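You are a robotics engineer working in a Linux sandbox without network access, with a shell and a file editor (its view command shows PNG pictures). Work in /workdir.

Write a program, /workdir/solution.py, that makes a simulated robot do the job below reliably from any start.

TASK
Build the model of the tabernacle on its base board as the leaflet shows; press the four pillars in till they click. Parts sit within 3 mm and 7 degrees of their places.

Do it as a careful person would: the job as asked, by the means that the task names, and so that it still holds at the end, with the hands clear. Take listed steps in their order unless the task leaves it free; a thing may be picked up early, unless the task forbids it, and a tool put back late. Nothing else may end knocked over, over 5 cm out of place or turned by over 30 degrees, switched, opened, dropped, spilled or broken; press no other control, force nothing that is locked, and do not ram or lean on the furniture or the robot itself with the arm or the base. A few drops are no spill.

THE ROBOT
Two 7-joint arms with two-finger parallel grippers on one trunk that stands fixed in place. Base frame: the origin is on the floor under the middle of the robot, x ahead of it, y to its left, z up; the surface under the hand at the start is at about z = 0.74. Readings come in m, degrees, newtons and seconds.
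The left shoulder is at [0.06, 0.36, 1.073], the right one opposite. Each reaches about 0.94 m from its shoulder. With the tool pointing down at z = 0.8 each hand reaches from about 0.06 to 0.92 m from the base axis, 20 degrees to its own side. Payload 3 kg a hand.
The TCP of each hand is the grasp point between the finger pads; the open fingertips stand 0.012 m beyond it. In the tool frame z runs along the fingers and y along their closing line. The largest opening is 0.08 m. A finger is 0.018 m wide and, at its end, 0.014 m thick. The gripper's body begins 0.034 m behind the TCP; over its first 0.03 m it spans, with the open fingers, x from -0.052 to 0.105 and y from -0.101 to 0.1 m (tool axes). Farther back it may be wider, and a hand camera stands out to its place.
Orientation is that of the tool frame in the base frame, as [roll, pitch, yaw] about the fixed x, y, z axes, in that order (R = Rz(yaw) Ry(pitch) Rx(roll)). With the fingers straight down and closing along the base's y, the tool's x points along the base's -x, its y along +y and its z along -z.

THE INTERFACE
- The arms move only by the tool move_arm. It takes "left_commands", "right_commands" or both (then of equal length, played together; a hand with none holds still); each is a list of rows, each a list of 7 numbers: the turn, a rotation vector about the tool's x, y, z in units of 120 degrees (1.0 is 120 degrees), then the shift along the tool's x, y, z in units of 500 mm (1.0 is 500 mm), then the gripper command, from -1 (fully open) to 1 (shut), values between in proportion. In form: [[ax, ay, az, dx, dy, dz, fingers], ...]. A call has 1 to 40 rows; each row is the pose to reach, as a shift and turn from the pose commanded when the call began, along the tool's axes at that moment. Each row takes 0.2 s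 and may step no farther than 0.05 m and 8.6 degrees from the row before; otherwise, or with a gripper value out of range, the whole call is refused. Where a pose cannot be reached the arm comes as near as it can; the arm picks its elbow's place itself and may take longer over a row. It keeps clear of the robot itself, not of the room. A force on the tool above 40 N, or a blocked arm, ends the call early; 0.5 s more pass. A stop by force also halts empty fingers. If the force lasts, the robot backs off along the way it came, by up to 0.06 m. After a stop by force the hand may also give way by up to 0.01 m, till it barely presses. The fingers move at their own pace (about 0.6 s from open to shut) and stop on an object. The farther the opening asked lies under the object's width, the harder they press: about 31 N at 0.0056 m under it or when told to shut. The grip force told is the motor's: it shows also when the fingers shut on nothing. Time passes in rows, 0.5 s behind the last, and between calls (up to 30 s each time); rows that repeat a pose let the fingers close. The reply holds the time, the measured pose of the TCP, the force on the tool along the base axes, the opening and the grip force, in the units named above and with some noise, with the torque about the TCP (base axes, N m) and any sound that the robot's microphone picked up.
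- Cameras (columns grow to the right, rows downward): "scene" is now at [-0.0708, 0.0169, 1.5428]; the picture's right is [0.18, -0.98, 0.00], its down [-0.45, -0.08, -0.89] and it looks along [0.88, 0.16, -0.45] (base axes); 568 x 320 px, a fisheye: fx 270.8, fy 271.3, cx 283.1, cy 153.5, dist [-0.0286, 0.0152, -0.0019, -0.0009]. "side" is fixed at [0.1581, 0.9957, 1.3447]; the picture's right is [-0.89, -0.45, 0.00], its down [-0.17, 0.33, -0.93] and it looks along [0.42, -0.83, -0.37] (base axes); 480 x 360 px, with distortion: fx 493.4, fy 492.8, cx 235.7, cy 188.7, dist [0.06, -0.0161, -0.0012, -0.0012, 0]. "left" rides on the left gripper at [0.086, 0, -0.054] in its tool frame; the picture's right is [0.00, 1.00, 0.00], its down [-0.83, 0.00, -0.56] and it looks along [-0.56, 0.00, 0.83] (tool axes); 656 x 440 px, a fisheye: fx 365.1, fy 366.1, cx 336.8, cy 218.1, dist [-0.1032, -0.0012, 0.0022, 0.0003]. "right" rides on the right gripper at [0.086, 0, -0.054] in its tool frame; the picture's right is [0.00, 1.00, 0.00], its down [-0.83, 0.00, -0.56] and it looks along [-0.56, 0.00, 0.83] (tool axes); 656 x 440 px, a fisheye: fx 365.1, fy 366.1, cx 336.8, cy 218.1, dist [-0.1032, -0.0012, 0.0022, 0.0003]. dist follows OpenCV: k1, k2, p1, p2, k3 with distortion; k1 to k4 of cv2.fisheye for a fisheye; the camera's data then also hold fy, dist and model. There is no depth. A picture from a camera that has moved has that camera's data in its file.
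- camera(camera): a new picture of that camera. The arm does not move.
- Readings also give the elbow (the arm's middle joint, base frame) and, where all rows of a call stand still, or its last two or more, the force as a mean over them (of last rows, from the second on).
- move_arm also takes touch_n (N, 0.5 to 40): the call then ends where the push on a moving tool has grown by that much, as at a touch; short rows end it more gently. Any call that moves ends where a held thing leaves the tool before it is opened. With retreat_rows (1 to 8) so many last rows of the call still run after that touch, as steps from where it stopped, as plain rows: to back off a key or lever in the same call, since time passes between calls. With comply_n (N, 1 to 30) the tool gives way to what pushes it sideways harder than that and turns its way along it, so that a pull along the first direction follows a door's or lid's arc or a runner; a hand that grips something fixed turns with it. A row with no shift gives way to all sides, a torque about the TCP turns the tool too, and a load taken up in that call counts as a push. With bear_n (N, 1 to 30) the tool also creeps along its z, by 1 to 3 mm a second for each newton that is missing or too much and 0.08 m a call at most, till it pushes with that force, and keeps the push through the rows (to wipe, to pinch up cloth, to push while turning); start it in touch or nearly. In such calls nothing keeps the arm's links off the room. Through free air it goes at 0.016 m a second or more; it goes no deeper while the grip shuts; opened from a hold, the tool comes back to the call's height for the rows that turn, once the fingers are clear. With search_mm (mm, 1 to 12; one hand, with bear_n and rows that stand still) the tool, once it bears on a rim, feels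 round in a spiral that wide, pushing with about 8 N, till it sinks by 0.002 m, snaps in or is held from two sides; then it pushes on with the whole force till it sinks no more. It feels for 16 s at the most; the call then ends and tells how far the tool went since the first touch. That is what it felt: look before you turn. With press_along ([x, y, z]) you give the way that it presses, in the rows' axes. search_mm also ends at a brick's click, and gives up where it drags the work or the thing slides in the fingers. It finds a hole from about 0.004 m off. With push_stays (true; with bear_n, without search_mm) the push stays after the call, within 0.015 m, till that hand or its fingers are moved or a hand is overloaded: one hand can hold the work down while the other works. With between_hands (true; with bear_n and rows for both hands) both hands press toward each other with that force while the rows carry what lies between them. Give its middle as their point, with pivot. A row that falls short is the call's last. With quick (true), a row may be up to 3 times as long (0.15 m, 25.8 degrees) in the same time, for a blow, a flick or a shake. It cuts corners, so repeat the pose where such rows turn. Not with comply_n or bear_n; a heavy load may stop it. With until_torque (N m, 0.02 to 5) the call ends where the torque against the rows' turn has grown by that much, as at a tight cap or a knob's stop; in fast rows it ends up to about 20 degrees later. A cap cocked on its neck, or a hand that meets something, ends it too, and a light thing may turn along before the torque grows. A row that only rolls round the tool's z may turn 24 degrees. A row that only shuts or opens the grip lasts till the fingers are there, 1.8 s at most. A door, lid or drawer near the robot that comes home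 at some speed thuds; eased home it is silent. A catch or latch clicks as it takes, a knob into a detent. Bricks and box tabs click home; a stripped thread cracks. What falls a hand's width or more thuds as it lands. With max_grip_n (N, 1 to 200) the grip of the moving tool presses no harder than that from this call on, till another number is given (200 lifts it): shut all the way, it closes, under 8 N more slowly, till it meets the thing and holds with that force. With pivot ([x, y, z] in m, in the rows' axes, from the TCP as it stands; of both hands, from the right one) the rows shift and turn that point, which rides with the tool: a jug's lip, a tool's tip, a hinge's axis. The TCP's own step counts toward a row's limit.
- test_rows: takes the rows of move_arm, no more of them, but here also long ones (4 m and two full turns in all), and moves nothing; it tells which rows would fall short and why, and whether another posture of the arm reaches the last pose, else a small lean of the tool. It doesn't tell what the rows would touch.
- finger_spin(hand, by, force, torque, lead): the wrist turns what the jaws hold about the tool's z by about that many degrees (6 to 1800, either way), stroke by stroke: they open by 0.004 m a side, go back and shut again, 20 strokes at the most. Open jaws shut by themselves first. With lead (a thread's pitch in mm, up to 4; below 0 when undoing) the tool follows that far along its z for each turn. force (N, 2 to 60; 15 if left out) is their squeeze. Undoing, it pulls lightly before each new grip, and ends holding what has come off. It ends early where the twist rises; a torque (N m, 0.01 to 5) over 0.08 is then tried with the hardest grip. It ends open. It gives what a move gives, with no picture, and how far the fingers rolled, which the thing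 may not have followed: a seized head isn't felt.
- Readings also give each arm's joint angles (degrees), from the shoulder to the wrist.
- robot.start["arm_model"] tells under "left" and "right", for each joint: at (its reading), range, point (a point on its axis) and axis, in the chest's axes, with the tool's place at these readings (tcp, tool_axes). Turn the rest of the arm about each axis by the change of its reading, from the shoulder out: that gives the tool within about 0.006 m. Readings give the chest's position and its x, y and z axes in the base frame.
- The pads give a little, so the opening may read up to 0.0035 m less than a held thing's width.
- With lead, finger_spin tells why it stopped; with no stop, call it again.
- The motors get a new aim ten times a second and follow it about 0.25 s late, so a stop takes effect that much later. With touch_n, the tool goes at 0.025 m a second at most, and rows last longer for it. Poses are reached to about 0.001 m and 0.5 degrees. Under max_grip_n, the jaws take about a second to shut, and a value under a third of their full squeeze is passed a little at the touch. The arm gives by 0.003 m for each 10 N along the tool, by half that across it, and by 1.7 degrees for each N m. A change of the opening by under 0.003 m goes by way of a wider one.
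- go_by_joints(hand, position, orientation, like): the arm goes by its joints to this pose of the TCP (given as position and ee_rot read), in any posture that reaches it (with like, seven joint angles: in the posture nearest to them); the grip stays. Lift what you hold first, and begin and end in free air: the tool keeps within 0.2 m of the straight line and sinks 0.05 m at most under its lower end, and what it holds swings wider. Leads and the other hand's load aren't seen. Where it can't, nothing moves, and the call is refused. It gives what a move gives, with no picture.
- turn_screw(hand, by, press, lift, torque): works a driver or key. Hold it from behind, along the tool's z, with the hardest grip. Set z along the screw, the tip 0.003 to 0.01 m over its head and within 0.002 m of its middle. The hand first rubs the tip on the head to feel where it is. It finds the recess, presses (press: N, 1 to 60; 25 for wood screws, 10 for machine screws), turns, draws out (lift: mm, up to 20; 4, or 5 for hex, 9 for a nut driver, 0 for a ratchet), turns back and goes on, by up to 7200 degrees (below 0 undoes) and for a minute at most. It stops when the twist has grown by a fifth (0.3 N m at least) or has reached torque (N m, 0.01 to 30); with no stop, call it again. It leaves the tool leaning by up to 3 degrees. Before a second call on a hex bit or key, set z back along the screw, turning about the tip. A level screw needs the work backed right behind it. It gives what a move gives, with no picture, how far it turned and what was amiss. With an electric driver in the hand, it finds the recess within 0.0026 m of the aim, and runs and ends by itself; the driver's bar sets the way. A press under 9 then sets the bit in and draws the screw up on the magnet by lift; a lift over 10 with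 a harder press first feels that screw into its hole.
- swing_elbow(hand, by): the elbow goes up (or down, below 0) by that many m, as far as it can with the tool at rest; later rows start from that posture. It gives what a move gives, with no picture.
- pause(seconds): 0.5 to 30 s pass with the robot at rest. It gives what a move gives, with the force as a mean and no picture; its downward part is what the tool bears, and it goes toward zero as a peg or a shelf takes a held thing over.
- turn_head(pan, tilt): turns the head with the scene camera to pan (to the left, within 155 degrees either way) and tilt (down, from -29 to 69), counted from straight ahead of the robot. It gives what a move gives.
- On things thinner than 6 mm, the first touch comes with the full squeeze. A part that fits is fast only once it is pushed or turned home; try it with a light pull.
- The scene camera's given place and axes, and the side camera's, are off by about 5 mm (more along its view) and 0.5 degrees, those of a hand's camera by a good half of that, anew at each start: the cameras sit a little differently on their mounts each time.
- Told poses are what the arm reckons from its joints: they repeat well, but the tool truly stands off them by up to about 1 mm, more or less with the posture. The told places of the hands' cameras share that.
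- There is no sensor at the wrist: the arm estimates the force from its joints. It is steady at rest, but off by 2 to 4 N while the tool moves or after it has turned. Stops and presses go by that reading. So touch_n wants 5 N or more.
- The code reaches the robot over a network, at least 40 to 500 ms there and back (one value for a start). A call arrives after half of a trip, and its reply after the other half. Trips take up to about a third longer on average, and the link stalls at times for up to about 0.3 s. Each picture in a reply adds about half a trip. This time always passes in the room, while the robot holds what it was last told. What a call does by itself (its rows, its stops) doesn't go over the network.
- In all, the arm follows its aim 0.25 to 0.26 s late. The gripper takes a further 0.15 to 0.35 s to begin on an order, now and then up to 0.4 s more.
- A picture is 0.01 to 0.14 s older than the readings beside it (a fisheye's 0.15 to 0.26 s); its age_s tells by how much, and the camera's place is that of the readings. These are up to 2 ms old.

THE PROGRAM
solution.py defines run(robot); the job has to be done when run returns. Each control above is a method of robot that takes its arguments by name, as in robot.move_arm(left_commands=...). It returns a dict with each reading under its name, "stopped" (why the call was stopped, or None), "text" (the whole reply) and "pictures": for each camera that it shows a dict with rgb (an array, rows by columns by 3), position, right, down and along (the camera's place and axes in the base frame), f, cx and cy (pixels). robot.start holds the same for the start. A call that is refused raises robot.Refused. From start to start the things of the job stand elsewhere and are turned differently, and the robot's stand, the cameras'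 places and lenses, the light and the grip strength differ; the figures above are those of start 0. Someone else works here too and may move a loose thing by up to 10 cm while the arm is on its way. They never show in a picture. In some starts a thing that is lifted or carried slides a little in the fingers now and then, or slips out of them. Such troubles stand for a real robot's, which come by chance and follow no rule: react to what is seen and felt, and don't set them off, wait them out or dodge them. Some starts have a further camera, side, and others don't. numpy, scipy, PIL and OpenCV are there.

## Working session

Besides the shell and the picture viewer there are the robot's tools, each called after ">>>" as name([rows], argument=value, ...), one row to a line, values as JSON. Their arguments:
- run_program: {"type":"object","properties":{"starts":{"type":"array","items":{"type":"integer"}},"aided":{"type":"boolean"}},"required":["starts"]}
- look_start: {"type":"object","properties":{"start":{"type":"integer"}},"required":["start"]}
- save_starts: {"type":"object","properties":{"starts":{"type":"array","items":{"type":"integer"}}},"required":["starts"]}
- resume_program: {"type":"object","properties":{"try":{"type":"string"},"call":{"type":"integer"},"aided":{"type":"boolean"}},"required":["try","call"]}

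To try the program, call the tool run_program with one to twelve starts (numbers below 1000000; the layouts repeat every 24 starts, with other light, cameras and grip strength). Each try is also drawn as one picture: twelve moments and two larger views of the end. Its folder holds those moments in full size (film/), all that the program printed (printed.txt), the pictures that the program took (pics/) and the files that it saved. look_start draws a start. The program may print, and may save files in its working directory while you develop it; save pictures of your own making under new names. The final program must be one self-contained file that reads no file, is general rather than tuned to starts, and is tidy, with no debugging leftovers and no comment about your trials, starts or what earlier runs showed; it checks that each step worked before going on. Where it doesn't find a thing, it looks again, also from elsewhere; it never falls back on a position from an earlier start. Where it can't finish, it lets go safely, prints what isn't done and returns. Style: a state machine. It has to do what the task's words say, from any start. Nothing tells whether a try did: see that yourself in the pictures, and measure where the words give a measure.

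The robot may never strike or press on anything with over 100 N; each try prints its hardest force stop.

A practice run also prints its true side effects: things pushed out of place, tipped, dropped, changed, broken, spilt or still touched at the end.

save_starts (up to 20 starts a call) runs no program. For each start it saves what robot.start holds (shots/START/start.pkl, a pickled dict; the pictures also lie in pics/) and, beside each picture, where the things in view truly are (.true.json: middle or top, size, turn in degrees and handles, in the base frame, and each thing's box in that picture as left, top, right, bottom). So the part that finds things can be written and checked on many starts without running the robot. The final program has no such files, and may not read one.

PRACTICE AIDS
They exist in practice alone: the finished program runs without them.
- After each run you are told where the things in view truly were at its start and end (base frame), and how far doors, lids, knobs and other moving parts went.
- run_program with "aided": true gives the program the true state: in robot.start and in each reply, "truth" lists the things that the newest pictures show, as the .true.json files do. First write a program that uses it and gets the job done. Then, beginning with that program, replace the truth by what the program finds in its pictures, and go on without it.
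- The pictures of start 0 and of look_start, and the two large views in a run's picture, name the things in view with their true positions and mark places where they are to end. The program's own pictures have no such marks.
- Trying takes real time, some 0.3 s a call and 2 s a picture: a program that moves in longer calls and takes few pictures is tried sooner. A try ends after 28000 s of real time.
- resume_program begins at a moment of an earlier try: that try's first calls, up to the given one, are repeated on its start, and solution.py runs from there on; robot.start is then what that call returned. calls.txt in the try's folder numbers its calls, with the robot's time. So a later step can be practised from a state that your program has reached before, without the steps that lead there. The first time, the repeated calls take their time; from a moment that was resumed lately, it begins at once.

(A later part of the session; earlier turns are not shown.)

>>> run_program(starts=[72,73,74,75,77,79,80,81,82,83], aided=true)

```text
start 72: the program ran to its end; ended at 1015 s after 776 calls; force stops 0; side effects: none; picture: runs/023_start72/film.png
truly, at the start (base frame, m): model base board middle [0.755, -0.108, 0.755], turned -90.0 degrees; model ark middle [0.616, 0.153, 0.752], turned 39.0 degrees; winged ark lid middle [0.691, -0.37, 0.753], turned 150.0 degrees; incense altar middle [0.599, -0.239, 0.757], turned 27.0 degrees; showbread table middle [0.639, -0.458, 0.756], turned 73.0 degrees; seven-branched lampstand middle [0.576, -0.084, 0.764], turned -27.0 degrees; laver foot middle [0.928, 0.254, 0.753], turned 10.0 degrees; laver basin middle [0.763, -0.443, 0.749], turned -139.0 degrees; bronze altar middle [0.63, -0.169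, 0.757], turned -167.0 degrees; fire grate middle [0.842, -0.477, 0.754], turned 120.0 degrees; end wall panel middle [0.771, 0.156, 0.783], turned -91.0 degrees; short wall panel middle [0.701, 0.157, 0.783], turned -91.0 degrees; short wall panel middle [0.806, 0.155, 0.783], turned -91.0 degrees; long wall panel middle [0.736, 0.156, 0.783], turned -91.0 degrees; long wall panel middle [0.841, 0.154, 0.783], turned -91.0 degrees; purple veil panel middle [0.876, 0.154, 0.78], turned -91.0 degrees
truly, at the end (base frame, m): model base board middle [0.755, -0.108, 0.755], turned -90.0 degrees; model ark middle [0.755, 0.018, 0.767], turned -90.0 degrees; winged ark lid middle [0.687, -0.369, 0.753], turned 151.0 degrees; incense altar middle [0.755, -0.056, 0.772], turned 90.0 degrees; showbread table middle [0.775, -0.112, 0.771], turned -90.0 degrees; seven-branched lampstand middle [0.735, -0.112, 0.779], turned -90.0 degrees; laver foot middle [0.755, -0.205, 0.768], turned 100.0 degrees; laver basin middle [0.755, -0.205, 0.784], turned -121.0 degrees; bronze altar middle [0.755, -0.257, 0.772], turned 180.0 degrees; fire grate middle [0.756, -0.257, 0.792], turned 179.0 degrees; end wall panel middle [0.688, 0.155, 0.783], turned -92.0 degrees; short wall panel middle [0.618, 0.157, 0.783], turned -92.0 degrees; short wall panel middle [0.723, 0.145, 0.783], turned -92.0 degrees; long wall panel middle [0.653, 0.156, 0.783], turned -92.0 degrees; long wall panel middle [0.758, 0.153, 0.783], turned -92.0 degrees; purple veil panel middle [0.793, 0.152, 0.78], turned -92.0 degrees
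[175] a move ended early: the pose is out of reach
[188] a move ended early: the pose is out of reach
[458] the laver basin does not sit right
[484] the laver basin does not sit right
[530] the grip on the ark lid is not as it should be
[545] the grip on the ark lid is not as it should be
[556] the grip on the ark lid is not as it should be
[569] the grip on the ark lid is not as it should be
[580] the grip on the ark lid is not as it should be
[591] the grip on the ark lid is not as it should be
[602] the grip on the ark lid is not as it should be
[613] the grip on the ark lid is not as it should be
[626] the grip on the ark lid is not as it should be
[638] the grip on the ark lid is not as it should be
[650] the grip on the ark lid is not as it should be
[662] the grip on the ark lid is not as it should be
[675] the grip on the ark lid is not as it should be
[686] the grip on the ark lid is not as it should be
[698] the grip on the ark lid is not as it should be
[710] the grip on the ark lid is not as it should be
[723] the grip on the ark lid is not as it should be
[735] the grip on the ark lid is not as it should be
[748] the grip on the ark lid is not as it should be
[759] the grip on the ark lid is not as it should be
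[772] the grip on the ark lid is not as it should be
not done: ark lid, pillar, pillar, pillar, pillar, short wall, long wall, end wall, short wall, long wall, red screen, purple veil
calls 776 sim 1015 s real 1148 s open seats 12

start 73: the program ran to its end; ended at 1062 s after 831 calls; force stops 0; side effects: tb long1 is still touched; picture: runs/023_start73/film.png
truly, at the start (base frame, m): model base board middle [0.755, -0.158, 0.755], turned -90.0 degrees; model ark middle [0.623, -0.406, 0.752], turned 69.0 degrees; winged ark lid middle [0.629, -0.221, 0.753], turned 68.0 degrees; incense altar middle [0.624, -0.089, 0.757], turned -25.0 degrees; showbread table middle [0.816, -0.473, 0.756], turned 0.0 degrees; seven-branched lampstand middle [0.559, -0.164, 0.764], turned 136.0 degrees; laver foot middle [0.607, 0.053, 0.753], turned -48.0 degrees; laver basin middle [0.573, -0.538, 0.749], turned 21.0 degrees; bronze altar middle [0.742, -0.488, 0.757], turned 162.0 degrees; fire grate middle [0.769, -0.41, 0.754], turned -142.0 degrees; end wall panel middle [0.738, 0.125, 0.783], turned -98.0 degrees; short wall panel middle [0.668, 0.134, 0.783], turned -98.0 degrees; short wall panel middle [0.772, 0.12, 0.783], turned -98.0 degrees; long wall panel middle [0.703, 0.129, 0.783], turned -98.0 degrees; long wall panel middle [0.807, 0.115, 0.783], turned -98.0 degrees; purple veil panel middle [0.842, 0.111, 0.78], turned -98.0 degrees
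truly, at the end (base frame, m): model base board middle [0.713, -0.158, 0.755], turned -90.0 degrees; model ark middle [0.713, -0.032, 0.767], turned 90.0 degrees; winged ark lid middle [0.713, -0.033, 0.786], turned 90.0 degrees; incense altar middle [0.713, -0.106, 0.772], turned 0.0 degrees; showbread table middle [0.734, -0.162, 0.771], turned 90.0 degrees; seven-branched lampstand middle [0.694, -0.162, 0.779], turned 90.0 degrees; laver foot middle [0.714, -0.255, 0.768], turned -41.0 degrees; laver basin middle [0.715, -0.255, 0.784], turned 53.0 degrees; bronze altar middle [0.715, -0.307, 0.772], turned -180.0 degrees; fire grate middle [0.715, -0.306, 0.792], turned -90.0 degrees; end wall panel middle [0.712, 0.006, 0.798], turned -180.0 degrees; short wall panel middle [0.759, -0.032, 0.798], turned -89.0 degrees; short wall panel middle [0.667, -0.032, 0.798], turned -90.0 degrees; long wall panel middle [0.759, -0.145, 0.798], turned -90.0 degrees; long wall panel middle [0.401, 0.35, 1.037], turned 0.0 degrees; purple veil panel middle [0.755, 0.122, 0.78], turned -98.0 degrees
[826] a move ended early: the long wall does not go in
not done: long wall, red screen, purple veil
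calls 831 sim 1062 s real 1256 s open seats 3

start 74: the program ran to its end; ended at 1051 s after 775 calls; force stops 0; side effects: tb screen is still touched; picture: runs/023_start74/film.png
truly, at the start (base frame, m): model base board middle [0.798, -0.198, 0.755], turned -89.0 degrees; model ark middle [0.621, -0.156, 0.752], turned 151.0 degrees; winged ark lid middle [0.657, -0.102, 0.753], turned 94.0 degrees; incense altar middle [0.669, -0.306, 0.757], turned -87.0 degrees; showbread table middle [0.627, -0.258, 0.756], turned -177.0 degrees; seven-branched lampstand middle [0.682, -0.037, 0.764], turned 55.0 degrees; laver foot middle [0.625, -0.012, 0.753], turned 116.0 degrees; laver basin middle [0.805, -0.58, 0.749], turned -13.0 degrees; bronze altar middle [0.796, -0.472, 0.757], turned 134.0 degrees; fire grate middle [0.676, -0.532, 0.754], turned -80.0 degrees; end wall panel middle [0.731, 0.081, 0.783], turned -83.0 degrees; short wall panel middle [0.662, 0.073, 0.783], turned -83.0 degrees; short wall panel middle [0.766, 0.085, 0.783], turned -83.0 degrees; long wall panel middle [0.697, 0.077, 0.783], turned -83.0 degrees; long wall panel middle [0.801, 0.089, 0.783], turned -83.0 degrees; purple veil panel middle [0.836, 0.093, 0.78], turned -83.0 degrees
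truly, at the end (base frame, m): model base board middle [0.777, -0.199, 0.755], turned -88.0 degrees; model ark middle [0.774, -0.073, 0.767], turned 92.0 degrees; winged ark lid middle [0.774, -0.073, 0.786], turned 92.0 degrees; incense altar middle [0.775, -0.147, 0.772], turned 2.0 degrees; showbread table middle [0.797, -0.202, 0.771], turned -88.0 degrees; seven-branched lampstand middle [0.758, -0.203, 0.779], turned 92.0 degrees; laver foot middle [0.781, -0.295, 0.768], turned 163.0 degrees; laver basin middle [0.781, -0.295, 0.784], turned 7.0 degrees; bronze altar middle [0.783, -0.347, 0.772], turned -178.0 degrees; fire grate middle [0.783, -0.347, 0.792], turned -88.0 degrees; end wall panel middle [0.772, -0.035, 0.798], turned -178.0 degrees; short wall panel middle [0.819, -0.071, 0.798], turned -88.0 degrees; short wall panel middle [0.727, -0.075, 0.798], turned -88.0 degrees; long wall panel middle [0.823, -0.185, 0.798], turned -88.0 degrees; long wall panel middle [0.731, -0.188, 0.798], turned -88.0 degrees; purple veil panel middle [0.724, 0.08, 0.78], turned -84.0 degrees
[157] a move ended early: no clear way to the thing
[364] the ark lid is not where it was
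[772] a move ended early: it found no way there; nothing moved
not done: red screen, purple veil
calls 775 sim 1050 s real 1134 s open seats 2

start 75: the program ran to its end; ended at 840 s after 690 calls; force stops 0; side effects: none; picture: runs/023_start75/film.png
truly, at the start (base frame, m): model base board middle [0.796, -0.106, 0.755], turned -92.0 degrees; model ark middle [0.62, 0.137, 0.752], turned 15.0 degrees; winged ark lid middle [0.837, -0.418, 0.753], turned -101.0 degrees; incense altar middle [0.664, 0.026, 0.757], turned 160.0 degrees; showbread table middle [0.647, -0.06, 0.756], turned -85.0 degrees; seven-branched lampstand middle [0.639, -0.189, 0.764], turned 26.0 degrees; laver foot middle [0.664, -0.114, 0.753], turned -74.0 degrees; laver basin middle [0.679, -0.484, 0.749], turned -1.0 degrees; bronze altar middle [0.785, -0.36, 0.757], turned -65.0 degrees; fire grate middle [0.743, -0.436, 0.754], turned -19.0 degrees; end wall panel middle [0.749, 0.193, 0.783], turned -90.0 degrees; short wall panel middle [0.679, 0.193, 0.783], turned -90.0 degrees; short wall panel middle [0.784, 0.193, 0.783], turned -90.0 degrees; long wall panel middle [0.714, 0.193, 0.783], turned -90.0 degrees; long wall panel middle [0.819, 0.194, 0.783], turned -90.0 degrees; purple veil panel middle [0.854, 0.194, 0.78], turned -90.0 degrees
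truly, at the end (base frame, m): model base board middle [0.796, -0.106, 0.755], turned -92.0 degrees; model ark middle [0.8, 0.02, 0.767], turned -92.0 degrees; winged ark lid middle [0.839, -0.413, 0.753], turned -106.0 degrees; incense altar middle [0.798, -0.054, 0.772], turned 178.0 degrees; showbread table middle [0.816, -0.11, 0.771], turned -92.0 degrees; seven-branched lampstand middle [0.777, -0.109, 0.779], turned 88.0 degrees; laver foot middle [0.794, -0.202, 0.768], turned -91.0 degrees; laver basin middle [0.794, -0.202, 0.784], turned 28.0 degrees; bronze altar middle [0.792, -0.255, 0.772], turned -92.0 degrees; fire grate middle [0.793, -0.255, 0.792], turned -2.0 degrees; end wall panel middle [0.749, 0.193, 0.783], turned -90.0 degrees; short wall panel middle [0.679, 0.193, 0.783], turned -90.0 degrees; short wall panel middle [0.784, 0.193, 0.783], turned -90.0 degrees; long wall panel middle [0.714, 0.193, 0.783], turned -90.0 degrees; long wall panel middle [0.819, 0.194, 0.783], turned -90.0 degrees; purple veil panel middle [0.854, 0.194, 0.78], turned -90.0 degrees
[391] the grip on the ark lid is not as it should be
[404] the grip on the ark lid is not as it should be
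[418] the grip on the ark lid is not as it should be
[430] the grip on the ark lid is not as it should be
[443] the grip on the ark lid is not as it should be
[455] the grip on the ark lid is not as it should be
[466] the grip on the ark lid is not as it should be
[479] the grip on the ark lid is not as it should be
[492] the grip on the ark lid is not as it should be
[503] the grip on the ark lid is not as it should be
[514] the grip on the ark lid is not as it should be
[525] the grip on the ark lid is not as it should be
[538] the grip on the ark lid is not as it should be
[550] the grip on the ark lid is not as it should be
[563] the grip on the ark lid is not as it should be
[577] the grip on the ark lid is not as it should be
[590] the grip on the ark lid is not as it should be
[601] the grip on the ark lid is not as it should be
[614] the grip on the ark lid is not as it should be
[625] the grip on the ark lid is not as it should be
[639] the grip on the ark lid is not as it should be
[651] the grip on the ark lid is not as it should be
[663] the grip on the ark lid is not as it should be
[675] the grip on the ark lid is not as it should be
[687] the grip on the ark lid is not as it should be
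not done: ark lid, pillar, pillar, pillar, pillar, short wall, long wall, end wall, short wall, long wall, red screen, purple veil
calls 690 sim 840 s real 863 s open seats 12

start 77: the program ran to its end; ended at 1091 s after 725 calls; force stops 0; side effects: none; picture: runs/023_start77/film.png
truly, at the start (base frame, m): model base board middle [0.755, -0.211, 0.755], turned -93.0 degrees; model ark middle [0.603, -0.189, 0.752], turned -154.0 degrees; winged ark lid middle [0.74, -0.521, 0.753], turned 118.0 degrees; incense altar middle [0.625, -0.296, 0.757], turned 81.0 degrees; showbread table middle [0.631, -0.119, 0.756], turned -108.0 degrees; seven-branched lampstand middle [0.627, -0.372, 0.764], turned -156.0 degrees; laver foot middle [0.668, 0.147, 0.753], turned -50.0 degrees; laver basin middle [0.842, -0.564, 0.749], turned 161.0 degrees; bronze altar middle [0.777, -0.459, 0.757], turned 78.0 degrees; fire grate middle [0.583, -0.603, 0.754], turned -104.0 degrees; end wall panel middle [0.638, 0.069, 0.783], turned -93.0 degrees; short wall panel middle [0.568, 0.073, 0.783], turned -93.0 degrees; short wall panel middle [0.673, 0.067, 0.783], turned -93.0 degrees; long wall panel middle [0.603, 0.071, 0.783], turned -93.0 degrees; long wall panel middle [0.708, 0.065, 0.783], turned -93.0 degrees; purple veil panel middle [0.743, 0.063, 0.78], turned -93.0 degrees
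truly, at the end (base frame, m): model base board middle [0.755, -0.211, 0.755], turned -93.0 degrees; model ark middle [0.762, -0.086, 0.767], turned -93.0 degrees; winged ark lid middle [0.736, -0.517, 0.753], turned 118.0 degrees; incense altar middle [0.758, -0.16, 0.772], turned 87.0 degrees; showbread table middle [0.775, -0.217, 0.771], turned -93.0 degrees; seven-branched lampstand middle [0.735, -0.214, 0.779], turned -93.0 degrees; laver foot middle [0.751, -0.308, 0.768], turned -51.0 degrees; laver basin middle [0.751, -0.308, 0.784], turned 177.0 degrees; bronze altar middle [0.748, -0.361, 0.772], turned 87.0 degrees; fire grate middle [0.748, -0.361, 0.792], turned -93.0 degrees; end wall panel middle [0.819, 0.059, 0.783], turned -93.0 degrees; short wall panel middle [0.75, 0.063, 0.783], turned -93.0 degrees; short wall panel middle [0.854, 0.057, 0.783], turned -93.0 degrees; long wall panel middle [0.784, 0.061, 0.783], turned -93.0 degrees; long wall panel middle [0.889, 0.055, 0.783], turned -93.0 degrees; purple veil panel middle [0.926, 0.052, 0.781], turned -93.0 degrees
[425] the grip on the ark lid is not as it should be
[436] the grip on the ark lid is not as it should be
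[450] the grip on the ark lid is not as it should be
[461] the grip on the ark lid is not as it should be
[473] the grip on the ark lid is not as it should be
[486] the grip on the ark lid is not as it should be
[499] the grip on the ark lid is not as it should be
[510] the grip on the ark lid is not as it should be
[523] the grip on the ark lid is not as it should be
[537] the grip on the ark lid is not as it should be
[548] the grip on the ark lid is not as it should be
[562] the grip on the ark lid is not as it should be
[573] the grip on the ark lid is not as it should be
[588] the grip on the ark lid is not as it should be
[599] the grip on the ark lid is not as it should be
[611] the grip on the ark lid is not as it should be
[623] the grip on the ark lid is not as it should be
[636] the grip on the ark lid is not as it should be
[649] the grip on the ark lid is not as it should be
[662] the grip on the ark lid is not as it should be
[673] the grip on the ark lid is not as it should be
[685] the grip on the ark lid is not as it should be
[697] the grip on the ark lid is not as it should be
[710] the grip on the ark lid is not as it should be
[722] the grip on the ark lid is not as it should be
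not done: ark lid, pillar, pillar, pillar, pillar, short wall, long wall, end wall, short wall, long wall, red screen, purple veil
calls 725 sim 1091 s real 1134 s open seats 12

start 79: the program ran to its end; ended at 700 s after 442 calls; force stops 0; side effects: tb basin is still touched; picture: runs/023_start79/film.png
truly, at the start (base frame, m): model base board middle [0.755, -0.208, 0.755], turned -90.0 degrees; model ark middle [0.616, -0.199, 0.752], turned 67.0 degrees; winged ark lid middle [0.785, -0.426, 0.753], turned 18.0 degrees; incense altar middle [0.612, -0.426, 0.757], turned -148.0 degrees; showbread table middle [0.59, -0.347, 0.756], turned 127.0 degrees; seven-branched lampstand middle [0.588, -0.029, 0.764], turned 44.0 degrees; laver foot middle [0.703, -0.003, 0.753], turned 87.0 degrees; laver basin middle [0.704, -0.587, 0.749], turned -4.0 degrees; bronze altar middle [0.793, -0.568, 0.757], turned 81.0 degrees; fire grate middle [0.607, -0.483, 0.754], turned -94.0 degrees; end wall panel middle [0.708, 0.081, 0.783], turned -84.0 degrees; short wall panel middle [0.638, 0.073, 0.783], turned -84.0 degrees; short wall panel middle [0.743, 0.084, 0.783], turned -84.0 degrees; long wall panel middle [0.673, 0.077, 0.783], turned -84.0 degrees; long wall panel middle [0.778, 0.088, 0.783], turned -84.0 degrees; purple veil panel middle [0.812, 0.092, 0.78], turned -84.0 degrees
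truly, at the end (base frame, m): model base board middle [0.755, -0.208, 0.755], turned -90.0 degrees; model ark middle [0.755, -0.082, 0.767], turned 90.0 degrees; incense altar middle [0.755, -0.156, 0.772], turned -90.0 degrees; showbread table middle [0.775, -0.212, 0.771], turned 90.0 degrees; seven-branched lampstand middle [0.735, -0.212, 0.779], turned 89.0 degrees; laver foot middle [0.755, -0.305, 0.768], turned 74.0 degrees; laver basin middle [0.703, -0.587, 0.763], turned -4.0 degrees; bronze altar middle [0.755, -0.357, 0.772], turned 90.0 degrees; fire grate middle [0.755, -0.356, 0.792], turned 180.0 degrees; end wall panel middle [0.829, 0.093, 0.783], turned -83.0 degrees; short wall panel middle [0.76, 0.085, 0.783], turned -83.0 degrees; short wall panel middle [0.864, 0.097, 0.783], turned -83.0 degrees; long wall panel middle [0.794, 0.089, 0.783], turned -83.0 degrees; long wall panel middle [0.899, 0.101, 0.783], turned -83.0 degrees; purple veil panel middle [0.933, 0.105, 0.78], turned -83.0 degrees; red door screen middle [0.97, 0.109, 0.781], turned -83.0 degrees
[29] the board or the leaflet is not found
[442] a move ended early: no clear way to the goal
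not done: laver basin, ark lid, pillar, pillar, pillar, pillar, short wall, long wall, end wall, short wall, long wall, red screen, purple veil
calls 442 sim 700 s real 891 s open seats 13

start 80: the program ran to its end; ended at 1524 s after 937 calls; force stops 0; side effects: none; picture: runs/023_start80/film.png
truly, at the start (base frame, m): model base board middle [0.755, -0.158, 0.755], turned -90.0 degrees; model ark middle [0.618, -0.196, 0.752], turned 2.0 degrees; winged ark lid middle [0.89, -0.457, 0.753], turned -1.0 degrees; incense altar middle [0.625, -0.093, 0.757], turned 14.0 degrees; showbread table middle [0.833, -0.457, 0.756], turned -179.0 degrees; seven-branched lampstand middle [0.568, -0.406, 0.764], turned -84.0 degrees; laver foot middle [0.645, -0.137, 0.753], turned 84.0 degrees; laver basin middle [0.771, -0.398, 0.749], turned 54.0 degrees; bronze altar middle [0.665, -0.515, 0.757], turned 31.0 degrees; fire grate middle [0.779, -0.475, 0.754], turned 116.0 degrees; end wall panel middle [0.661, 0.108, 0.783], turned -94.0 degrees; short wall panel middle [0.591, 0.113, 0.783], turned -94.0 degrees; short wall panel middle [0.696, 0.106, 0.783], turned -94.0 degrees; long wall panel middle [0.626, 0.11, 0.783], turned -94.0 degrees; long wall panel middle [0.73, 0.103, 0.783], turned -94.0 degrees; purple veil panel middle [0.765, 0.101, 0.78], turned -94.0 degrees
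truly, at the end (base frame, m): model base board middle [0.715, -0.158, 0.755], turned -90.0 degrees; model ark middle [0.714, -0.033, 0.767], turned 90.0 degrees; winged ark lid middle [0.715, -0.033, 0.786], turned 90.0 degrees; incense altar middle [0.714, -0.107, 0.772], turned 0.0 degrees; showbread table middle [0.735, -0.162, 0.771], turned -90.0 degrees; seven-branched lampstand middle [0.695, -0.162, 0.779], turned -90.0 degrees; laver foot middle [0.716, -0.255, 0.768], turned 57.0 degrees; laver basin middle [0.716, -0.255, 0.784], turned 43.0 degrees; bronze altar middle [0.716, -0.307, 0.772], turned 90.0 degrees; fire grate middle [0.716, -0.307, 0.792], turned -180.0 degrees; end wall panel middle [0.714, 0.005, 0.798], turned -180.0 degrees; short wall panel middle [0.76, -0.032, 0.798], turned -90.0 degrees; short wall panel middle [0.668, -0.033, 0.798], turned -89.0 degrees; long wall panel middle [0.761, -0.146, 0.798], turned -89.0 degrees; long wall panel middle [0.669, -0.146, 0.798], turned -90.0 degrees; purple veil panel middle [0.713, -0.077, 0.81], turned -180.0 degrees
calls 937 sim 1524 s real 1439 s open seats 0

start 81: the program ran to its end; ended at 1240 s after 963 calls; force stops 0; side effects: tb long1 is still touched; picture: runs/023_start81/film.png
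truly, at the start (base frame, m): model base board middle [0.755, -0.158, 0.755], turned -90.0 degrees; model ark middle [0.607, -0.094, 0.752], turned 133.0 degrees; winged ark lid middle [0.766, -0.406, 0.753], turned 40.0 degrees; incense altar middle [0.621, -0.153, 0.757], turned 145.0 degrees; showbread table middle [0.604, -0.027, 0.756], turned 52.0 degrees; seven-branched lampstand middle [0.714, -0.443, 0.764], turned -43.0 degrees; laver foot middle [0.57, 0.102, 0.753], turned 154.0 degrees; laver basin middle [0.743, -0.519, 0.749], turned -151.0 degrees; bronze altar middle [0.668, -0.528, 0.757], turned -75.0 degrees; fire grate middle [0.849, -0.526, 0.754], turned 15.0 degrees; end wall panel middle [0.765, 0.113, 0.783], turned -90.0 degrees; short wall panel middle [0.695, 0.112, 0.783], turned -90.0 degrees; short wall panel middle [0.8, 0.113, 0.783], turned -90.0 degrees; long wall panel middle [0.73, 0.113, 0.783], turned -90.0 degrees; long wall panel middle [0.835, 0.114, 0.783], turned -90.0 degrees; purple veil panel middle [0.87, 0.114, 0.78], turned -90.0 degrees
truly, at the end (base frame, m): model base board middle [0.713, -0.162, 0.755], turned -89.0 degrees; model ark middle [0.711, -0.036, 0.767], turned 91.0 degrees; winged ark lid middle [0.711, -0.036, 0.786], turned 91.0 degrees; incense altar middle [0.712, -0.11, 0.772], turned -178.0 degrees; showbread table middle [0.733, -0.165, 0.771], turned 91.0 degrees; seven-branched lampstand middle [0.693, -0.166, 0.779], turned 91.0 degrees; laver foot middle [0.715, -0.258, 0.768], turned 112.0 degrees; laver basin middle [0.715, -0.258, 0.784], turned -131.0 degrees; bronze altar middle [0.716, -0.31, 0.772], turned -89.0 degrees; fire grate middle [0.716, -0.31, 0.792], turned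 91.0 degrees; end wall panel middle [0.71, 0.002, 0.798], turned -179.0 degrees; short wall panel middle [0.757, -0.035, 0.798], turned -89.0 degrees; short wall panel middle [0.665, -0.037, 0.798], turned -90.0 degrees; long wall panel middle [0.759, -0.148, 0.798], turned -89.0 degrees; long wall panel middle [0.398, 0.35, 1.038], turned 0.0 degrees; purple veil panel middle [0.752, 0.113, 0.78], turned -89.0 degrees
[177] the laver foot is not where it was
[958] a move ended early: the long wall does not go in
not done: long wall, red screen, purple veil
calls 963 sim 1240 s real 1410 s open seats 3

start 82: the program ran to its end; ended at 925 s after 631 calls; force stops 0; side effects: tb long0 is still touched; picture: runs/023_start82/film.png
truly, at the start (base frame, m): model base board middle [0.732, -0.178, 0.755], turned -91.0 degrees; model ark middle [0.582, -0.102, 0.752], turned 170.0 degrees; winged ark lid middle [0.592, -0.299, 0.753], turned -156.0 degrees; incense altar middle [0.593, 0.143, 0.757], turned 122.0 degrees; showbread table middle [0.773, -0.421, 0.756], turned 47.0 degrees; seven-branched lampstand middle [0.576, -0.247, 0.764], turned -159.0 degrees; laver foot middle [0.568, -0.172, 0.753], turned -56.0 degrees; laver basin middle [0.836, -0.55, 0.749], turned -78.0 degrees; bronze altar middle [0.817, -0.478, 0.757], turned 92.0 degrees; fire grate middle [0.726, -0.529, 0.754], turned -160.0 degrees; end wall panel middle [0.74, 0.117, 0.783], turned -99.0 degrees; short wall panel middle [0.671, 0.128, 0.783], turned -99.0 degrees; short wall panel middle [0.775, 0.111, 0.783], turned -99.0 degrees; long wall panel middle [0.706, 0.122, 0.783], turned -99.0 degrees; long wall panel middle [0.809, 0.105, 0.783],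 turned -99.0 degrees; purple veil panel middle [0.844, 0.099, 0.78], turned -99.0 degrees
truly, at the end (base frame, m): model base board middle [0.689, -0.179, 0.755], turned -91.0 degrees; model ark middle [0.692, -0.053, 0.767], turned 89.0 degrees; winged ark lid middle [0.692, -0.053, 0.786], turned -92.0 degrees; incense altar middle [0.69, -0.127, 0.772], turned 89.0 degrees; showbread table middle [0.701, -0.184, 0.768], turned -91.0 degrees; seven-branched lampstand middle [0.668, -0.183, 0.779], turned -91.0 degrees; laver foot middle [0.687, -0.276, 0.768], turned -71.0 degrees; laver basin middle [0.687, -0.276, 0.784], turned 85.0 degrees; bronze altar middle [0.685, -0.328, 0.772], turned 179.0 degrees; fire grate middle [0.686, -0.328, 0.792], turned -91.0 degrees; end wall panel middle [0.647, 0.132, 0.783], turned -99.0 degrees; short wall panel middle [0.738, -0.054, 0.798], turned -92.0 degrees; short wall panel middle [0.682, 0.126, 0.783], turned -99.0 degrees; long wall panel middle [0.404, -0.351, 1.025], turned -180.0 degrees; long wall panel middle [0.716, 0.121, 0.783], turned -99.0 degrees; purple veil panel middle [0.749, 0.115, 0.781], turned -99.0 degrees
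[372] the ark lid is not between the fingers
[629] a move ended early: the pose is out of reach
not done: long wall, end wall, short wall, long wall, red screen, purple veil
calls 631 sim 925 s real 1055 s open seats 6

start 83: the program ran to its end; ended at 1217 s after 890 calls; force stops 0; side effects: tb long1 is still touched; picture: runs/023_start83/film.png
truly, at the start (base frame, m): model base board middle [0.734, -0.116, 0.755], turned -92.0 degrees; model ark middle [0.597, 0.063, 0.752], turned -138.0 degrees; winged ark lid middle [0.702, -0.462, 0.753], turned 64.0 degrees; incense altar middle [0.597, -0.263, 0.757], turned 143.0 degrees; showbread table middle [0.753, -0.371, 0.756], turned 61.0 degrees; seven-branched lampstand middle [0.58, -0.072, 0.764], turned 157.0 degrees; laver foot middle [0.563, 0.207, 0.753], turned -90.0 degrees; laver basin middle [0.878, -0.461, 0.749], turned -15.0 degrees; bronze altar middle [0.801, -0.454, 0.757], turned -65.0 degrees; fire grate middle [0.595, -0.161, 0.754], turned 50.0 degrees; end wall panel middle [0.699, 0.186, 0.783], turned -90.0 degrees; short wall panel middle [0.629, 0.185, 0.783], turned -90.0 degrees; short wall panel middle [0.734, 0.186, 0.783], turned -90.0 degrees; long wall panel middle [0.664, 0.186, 0.783], turned -90.0 degrees; long wall panel middle [0.769, 0.186, 0.783], turned -90.0 degrees; purple veil panel middle [0.804, 0.186, 0.78], turned -90.0 degrees
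truly, at the end (base frame, m): model base board middle [0.69, -0.116, 0.755], turned -92.0 degrees; model ark middle [0.694, 0.009, 0.767], turned -92.0 degrees; winged ark lid middle [0.694, 0.009, 0.786], turned 88.0 degrees; incense altar middle [0.691, -0.064, 0.772], turned 177.0 degrees; showbread table middle [0.71, -0.12, 0.771], turned 88.0 degrees; seven-branched lampstand middle [0.67, -0.12, 0.779], turned 89.0 degrees; laver foot middle [0.687, -0.213, 0.768], turned -104.0 degrees; laver basin middle [0.688, -0.213, 0.784], turned 2.0 degrees; bronze altar middle [0.686, -0.265, 0.772], turned -2.0 degrees; fire grate middle [0.686, -0.264, 0.792], turned -2.0 degrees; end wall panel middle [0.695, 0.048, 0.798], turned 178.0 degrees; short wall panel middle [0.74, 0.009, 0.798], turned -91.0 degrees; short wall panel middle [0.648, 0.011, 0.798], turned -92.0 degrees; long wall panel middle [0.736, -0.105, 0.798], turned -91.0 degrees; long wall panel middle [0.398, 0.35, 1.037], turned 0.0 degrees; purple veil panel middle [0.756, 0.185, 0.78], turned -90.0 degrees
[888] a move ended early: the long wall does not go in
not done: long wall, red screen, purple veil
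calls 890 sim 1217 s real 1361 s open seats 3
```

```bash
cd /workdir; ls; wc -l src/*.py; ls runs | tail -20; cat dev/lg.py
```

```text
dev
mont.py
pics
runs
shots
solution.py
src
start0
tab.py
up.py
v
   282 src/a_geometry.py
   244 src/b_kit.py
   217 src/c_edges.py
   149 src/d_silhouettes.py
   172 src/e_scene.py
   170 src/f_arm.py
   342 src/g_planner.py
   404 src/h_builder.py
  1980 total
018_start1
018_start11
018_start12
018_start15
018_start2
018_start4
019_start4
020_start4
021_start4
022_start4
023_start72
023_start73
023_start74
023_start75
023_start77
023_start79
023_start80
023_start81
023_start82
023_start83
# lg.py run [from_call] [to_call] [mode]: compact log. mode s = summary, f = full
import sys,glob,re
f=('/workdir/runs/'+sys.argv[1])+'/log.txt'
a=int(sys.argv[2]) if len(sys.argv)>2 else 0; b=int(sys.argv[3]) if len(sys.argv)>3 else 10**9; mode=sys.argv[4] if len(sys.argv)>4 else 's'
call=0; out=''
def sq(l): return re.sub(r'\s+',' ',l).replace('[ ','[').replace(' ]',']').replace('-0. ','0 ').replace('0. ','0 ').replace('-0.]','0]').replace('0.]','0]').strip()
for l in open(f):
    l=l.rstrip(); m=re.match(r'([A-Z_]+) call (\d+)',l)
    if m: call=int(m.group(2))
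    if not a<=call<=b: continue
    if 'changed by as much' in l and 'heard' not in l: continue
    l=re.sub(r'stopped: stopped in row.*?(heard|$)',lambda m:('touch ' if 'changed by' in m.group(0) else m.group(0)[9:90]+' ')+m.group(1),l)
    if mode=='f':
        if m: out+='\n'+m.group(1)+' %d'%call
        elif l.startswith('   pic'): out+=' |p'+l.split()[1]
        else: out+=' '+sq(l).replace('fit ','').replace('base board','B')+';'
    else:
        if '=>' in l: w=sq(l); out+='\n%d '%call+re.sub(r' open.*','',w[3:])
        elif 'feel' in l: out+=' '+sq(l)[8:].split(' F')[0]
        elif 'SETBACK' in l or 'REFUSED' in l or 'Error' in l: out+=' !!'+sq(l)
        elif 'heard' in l or 'stopped' in l: out+=' <'+sq(l).replace('move_arm ','').replace('stopped: ','')+'>'
        elif m and m.group(1) in('SEARCH','RECOVER','INSPECT'): out+=' '+m.group(1)+str(call)
print(out)
```

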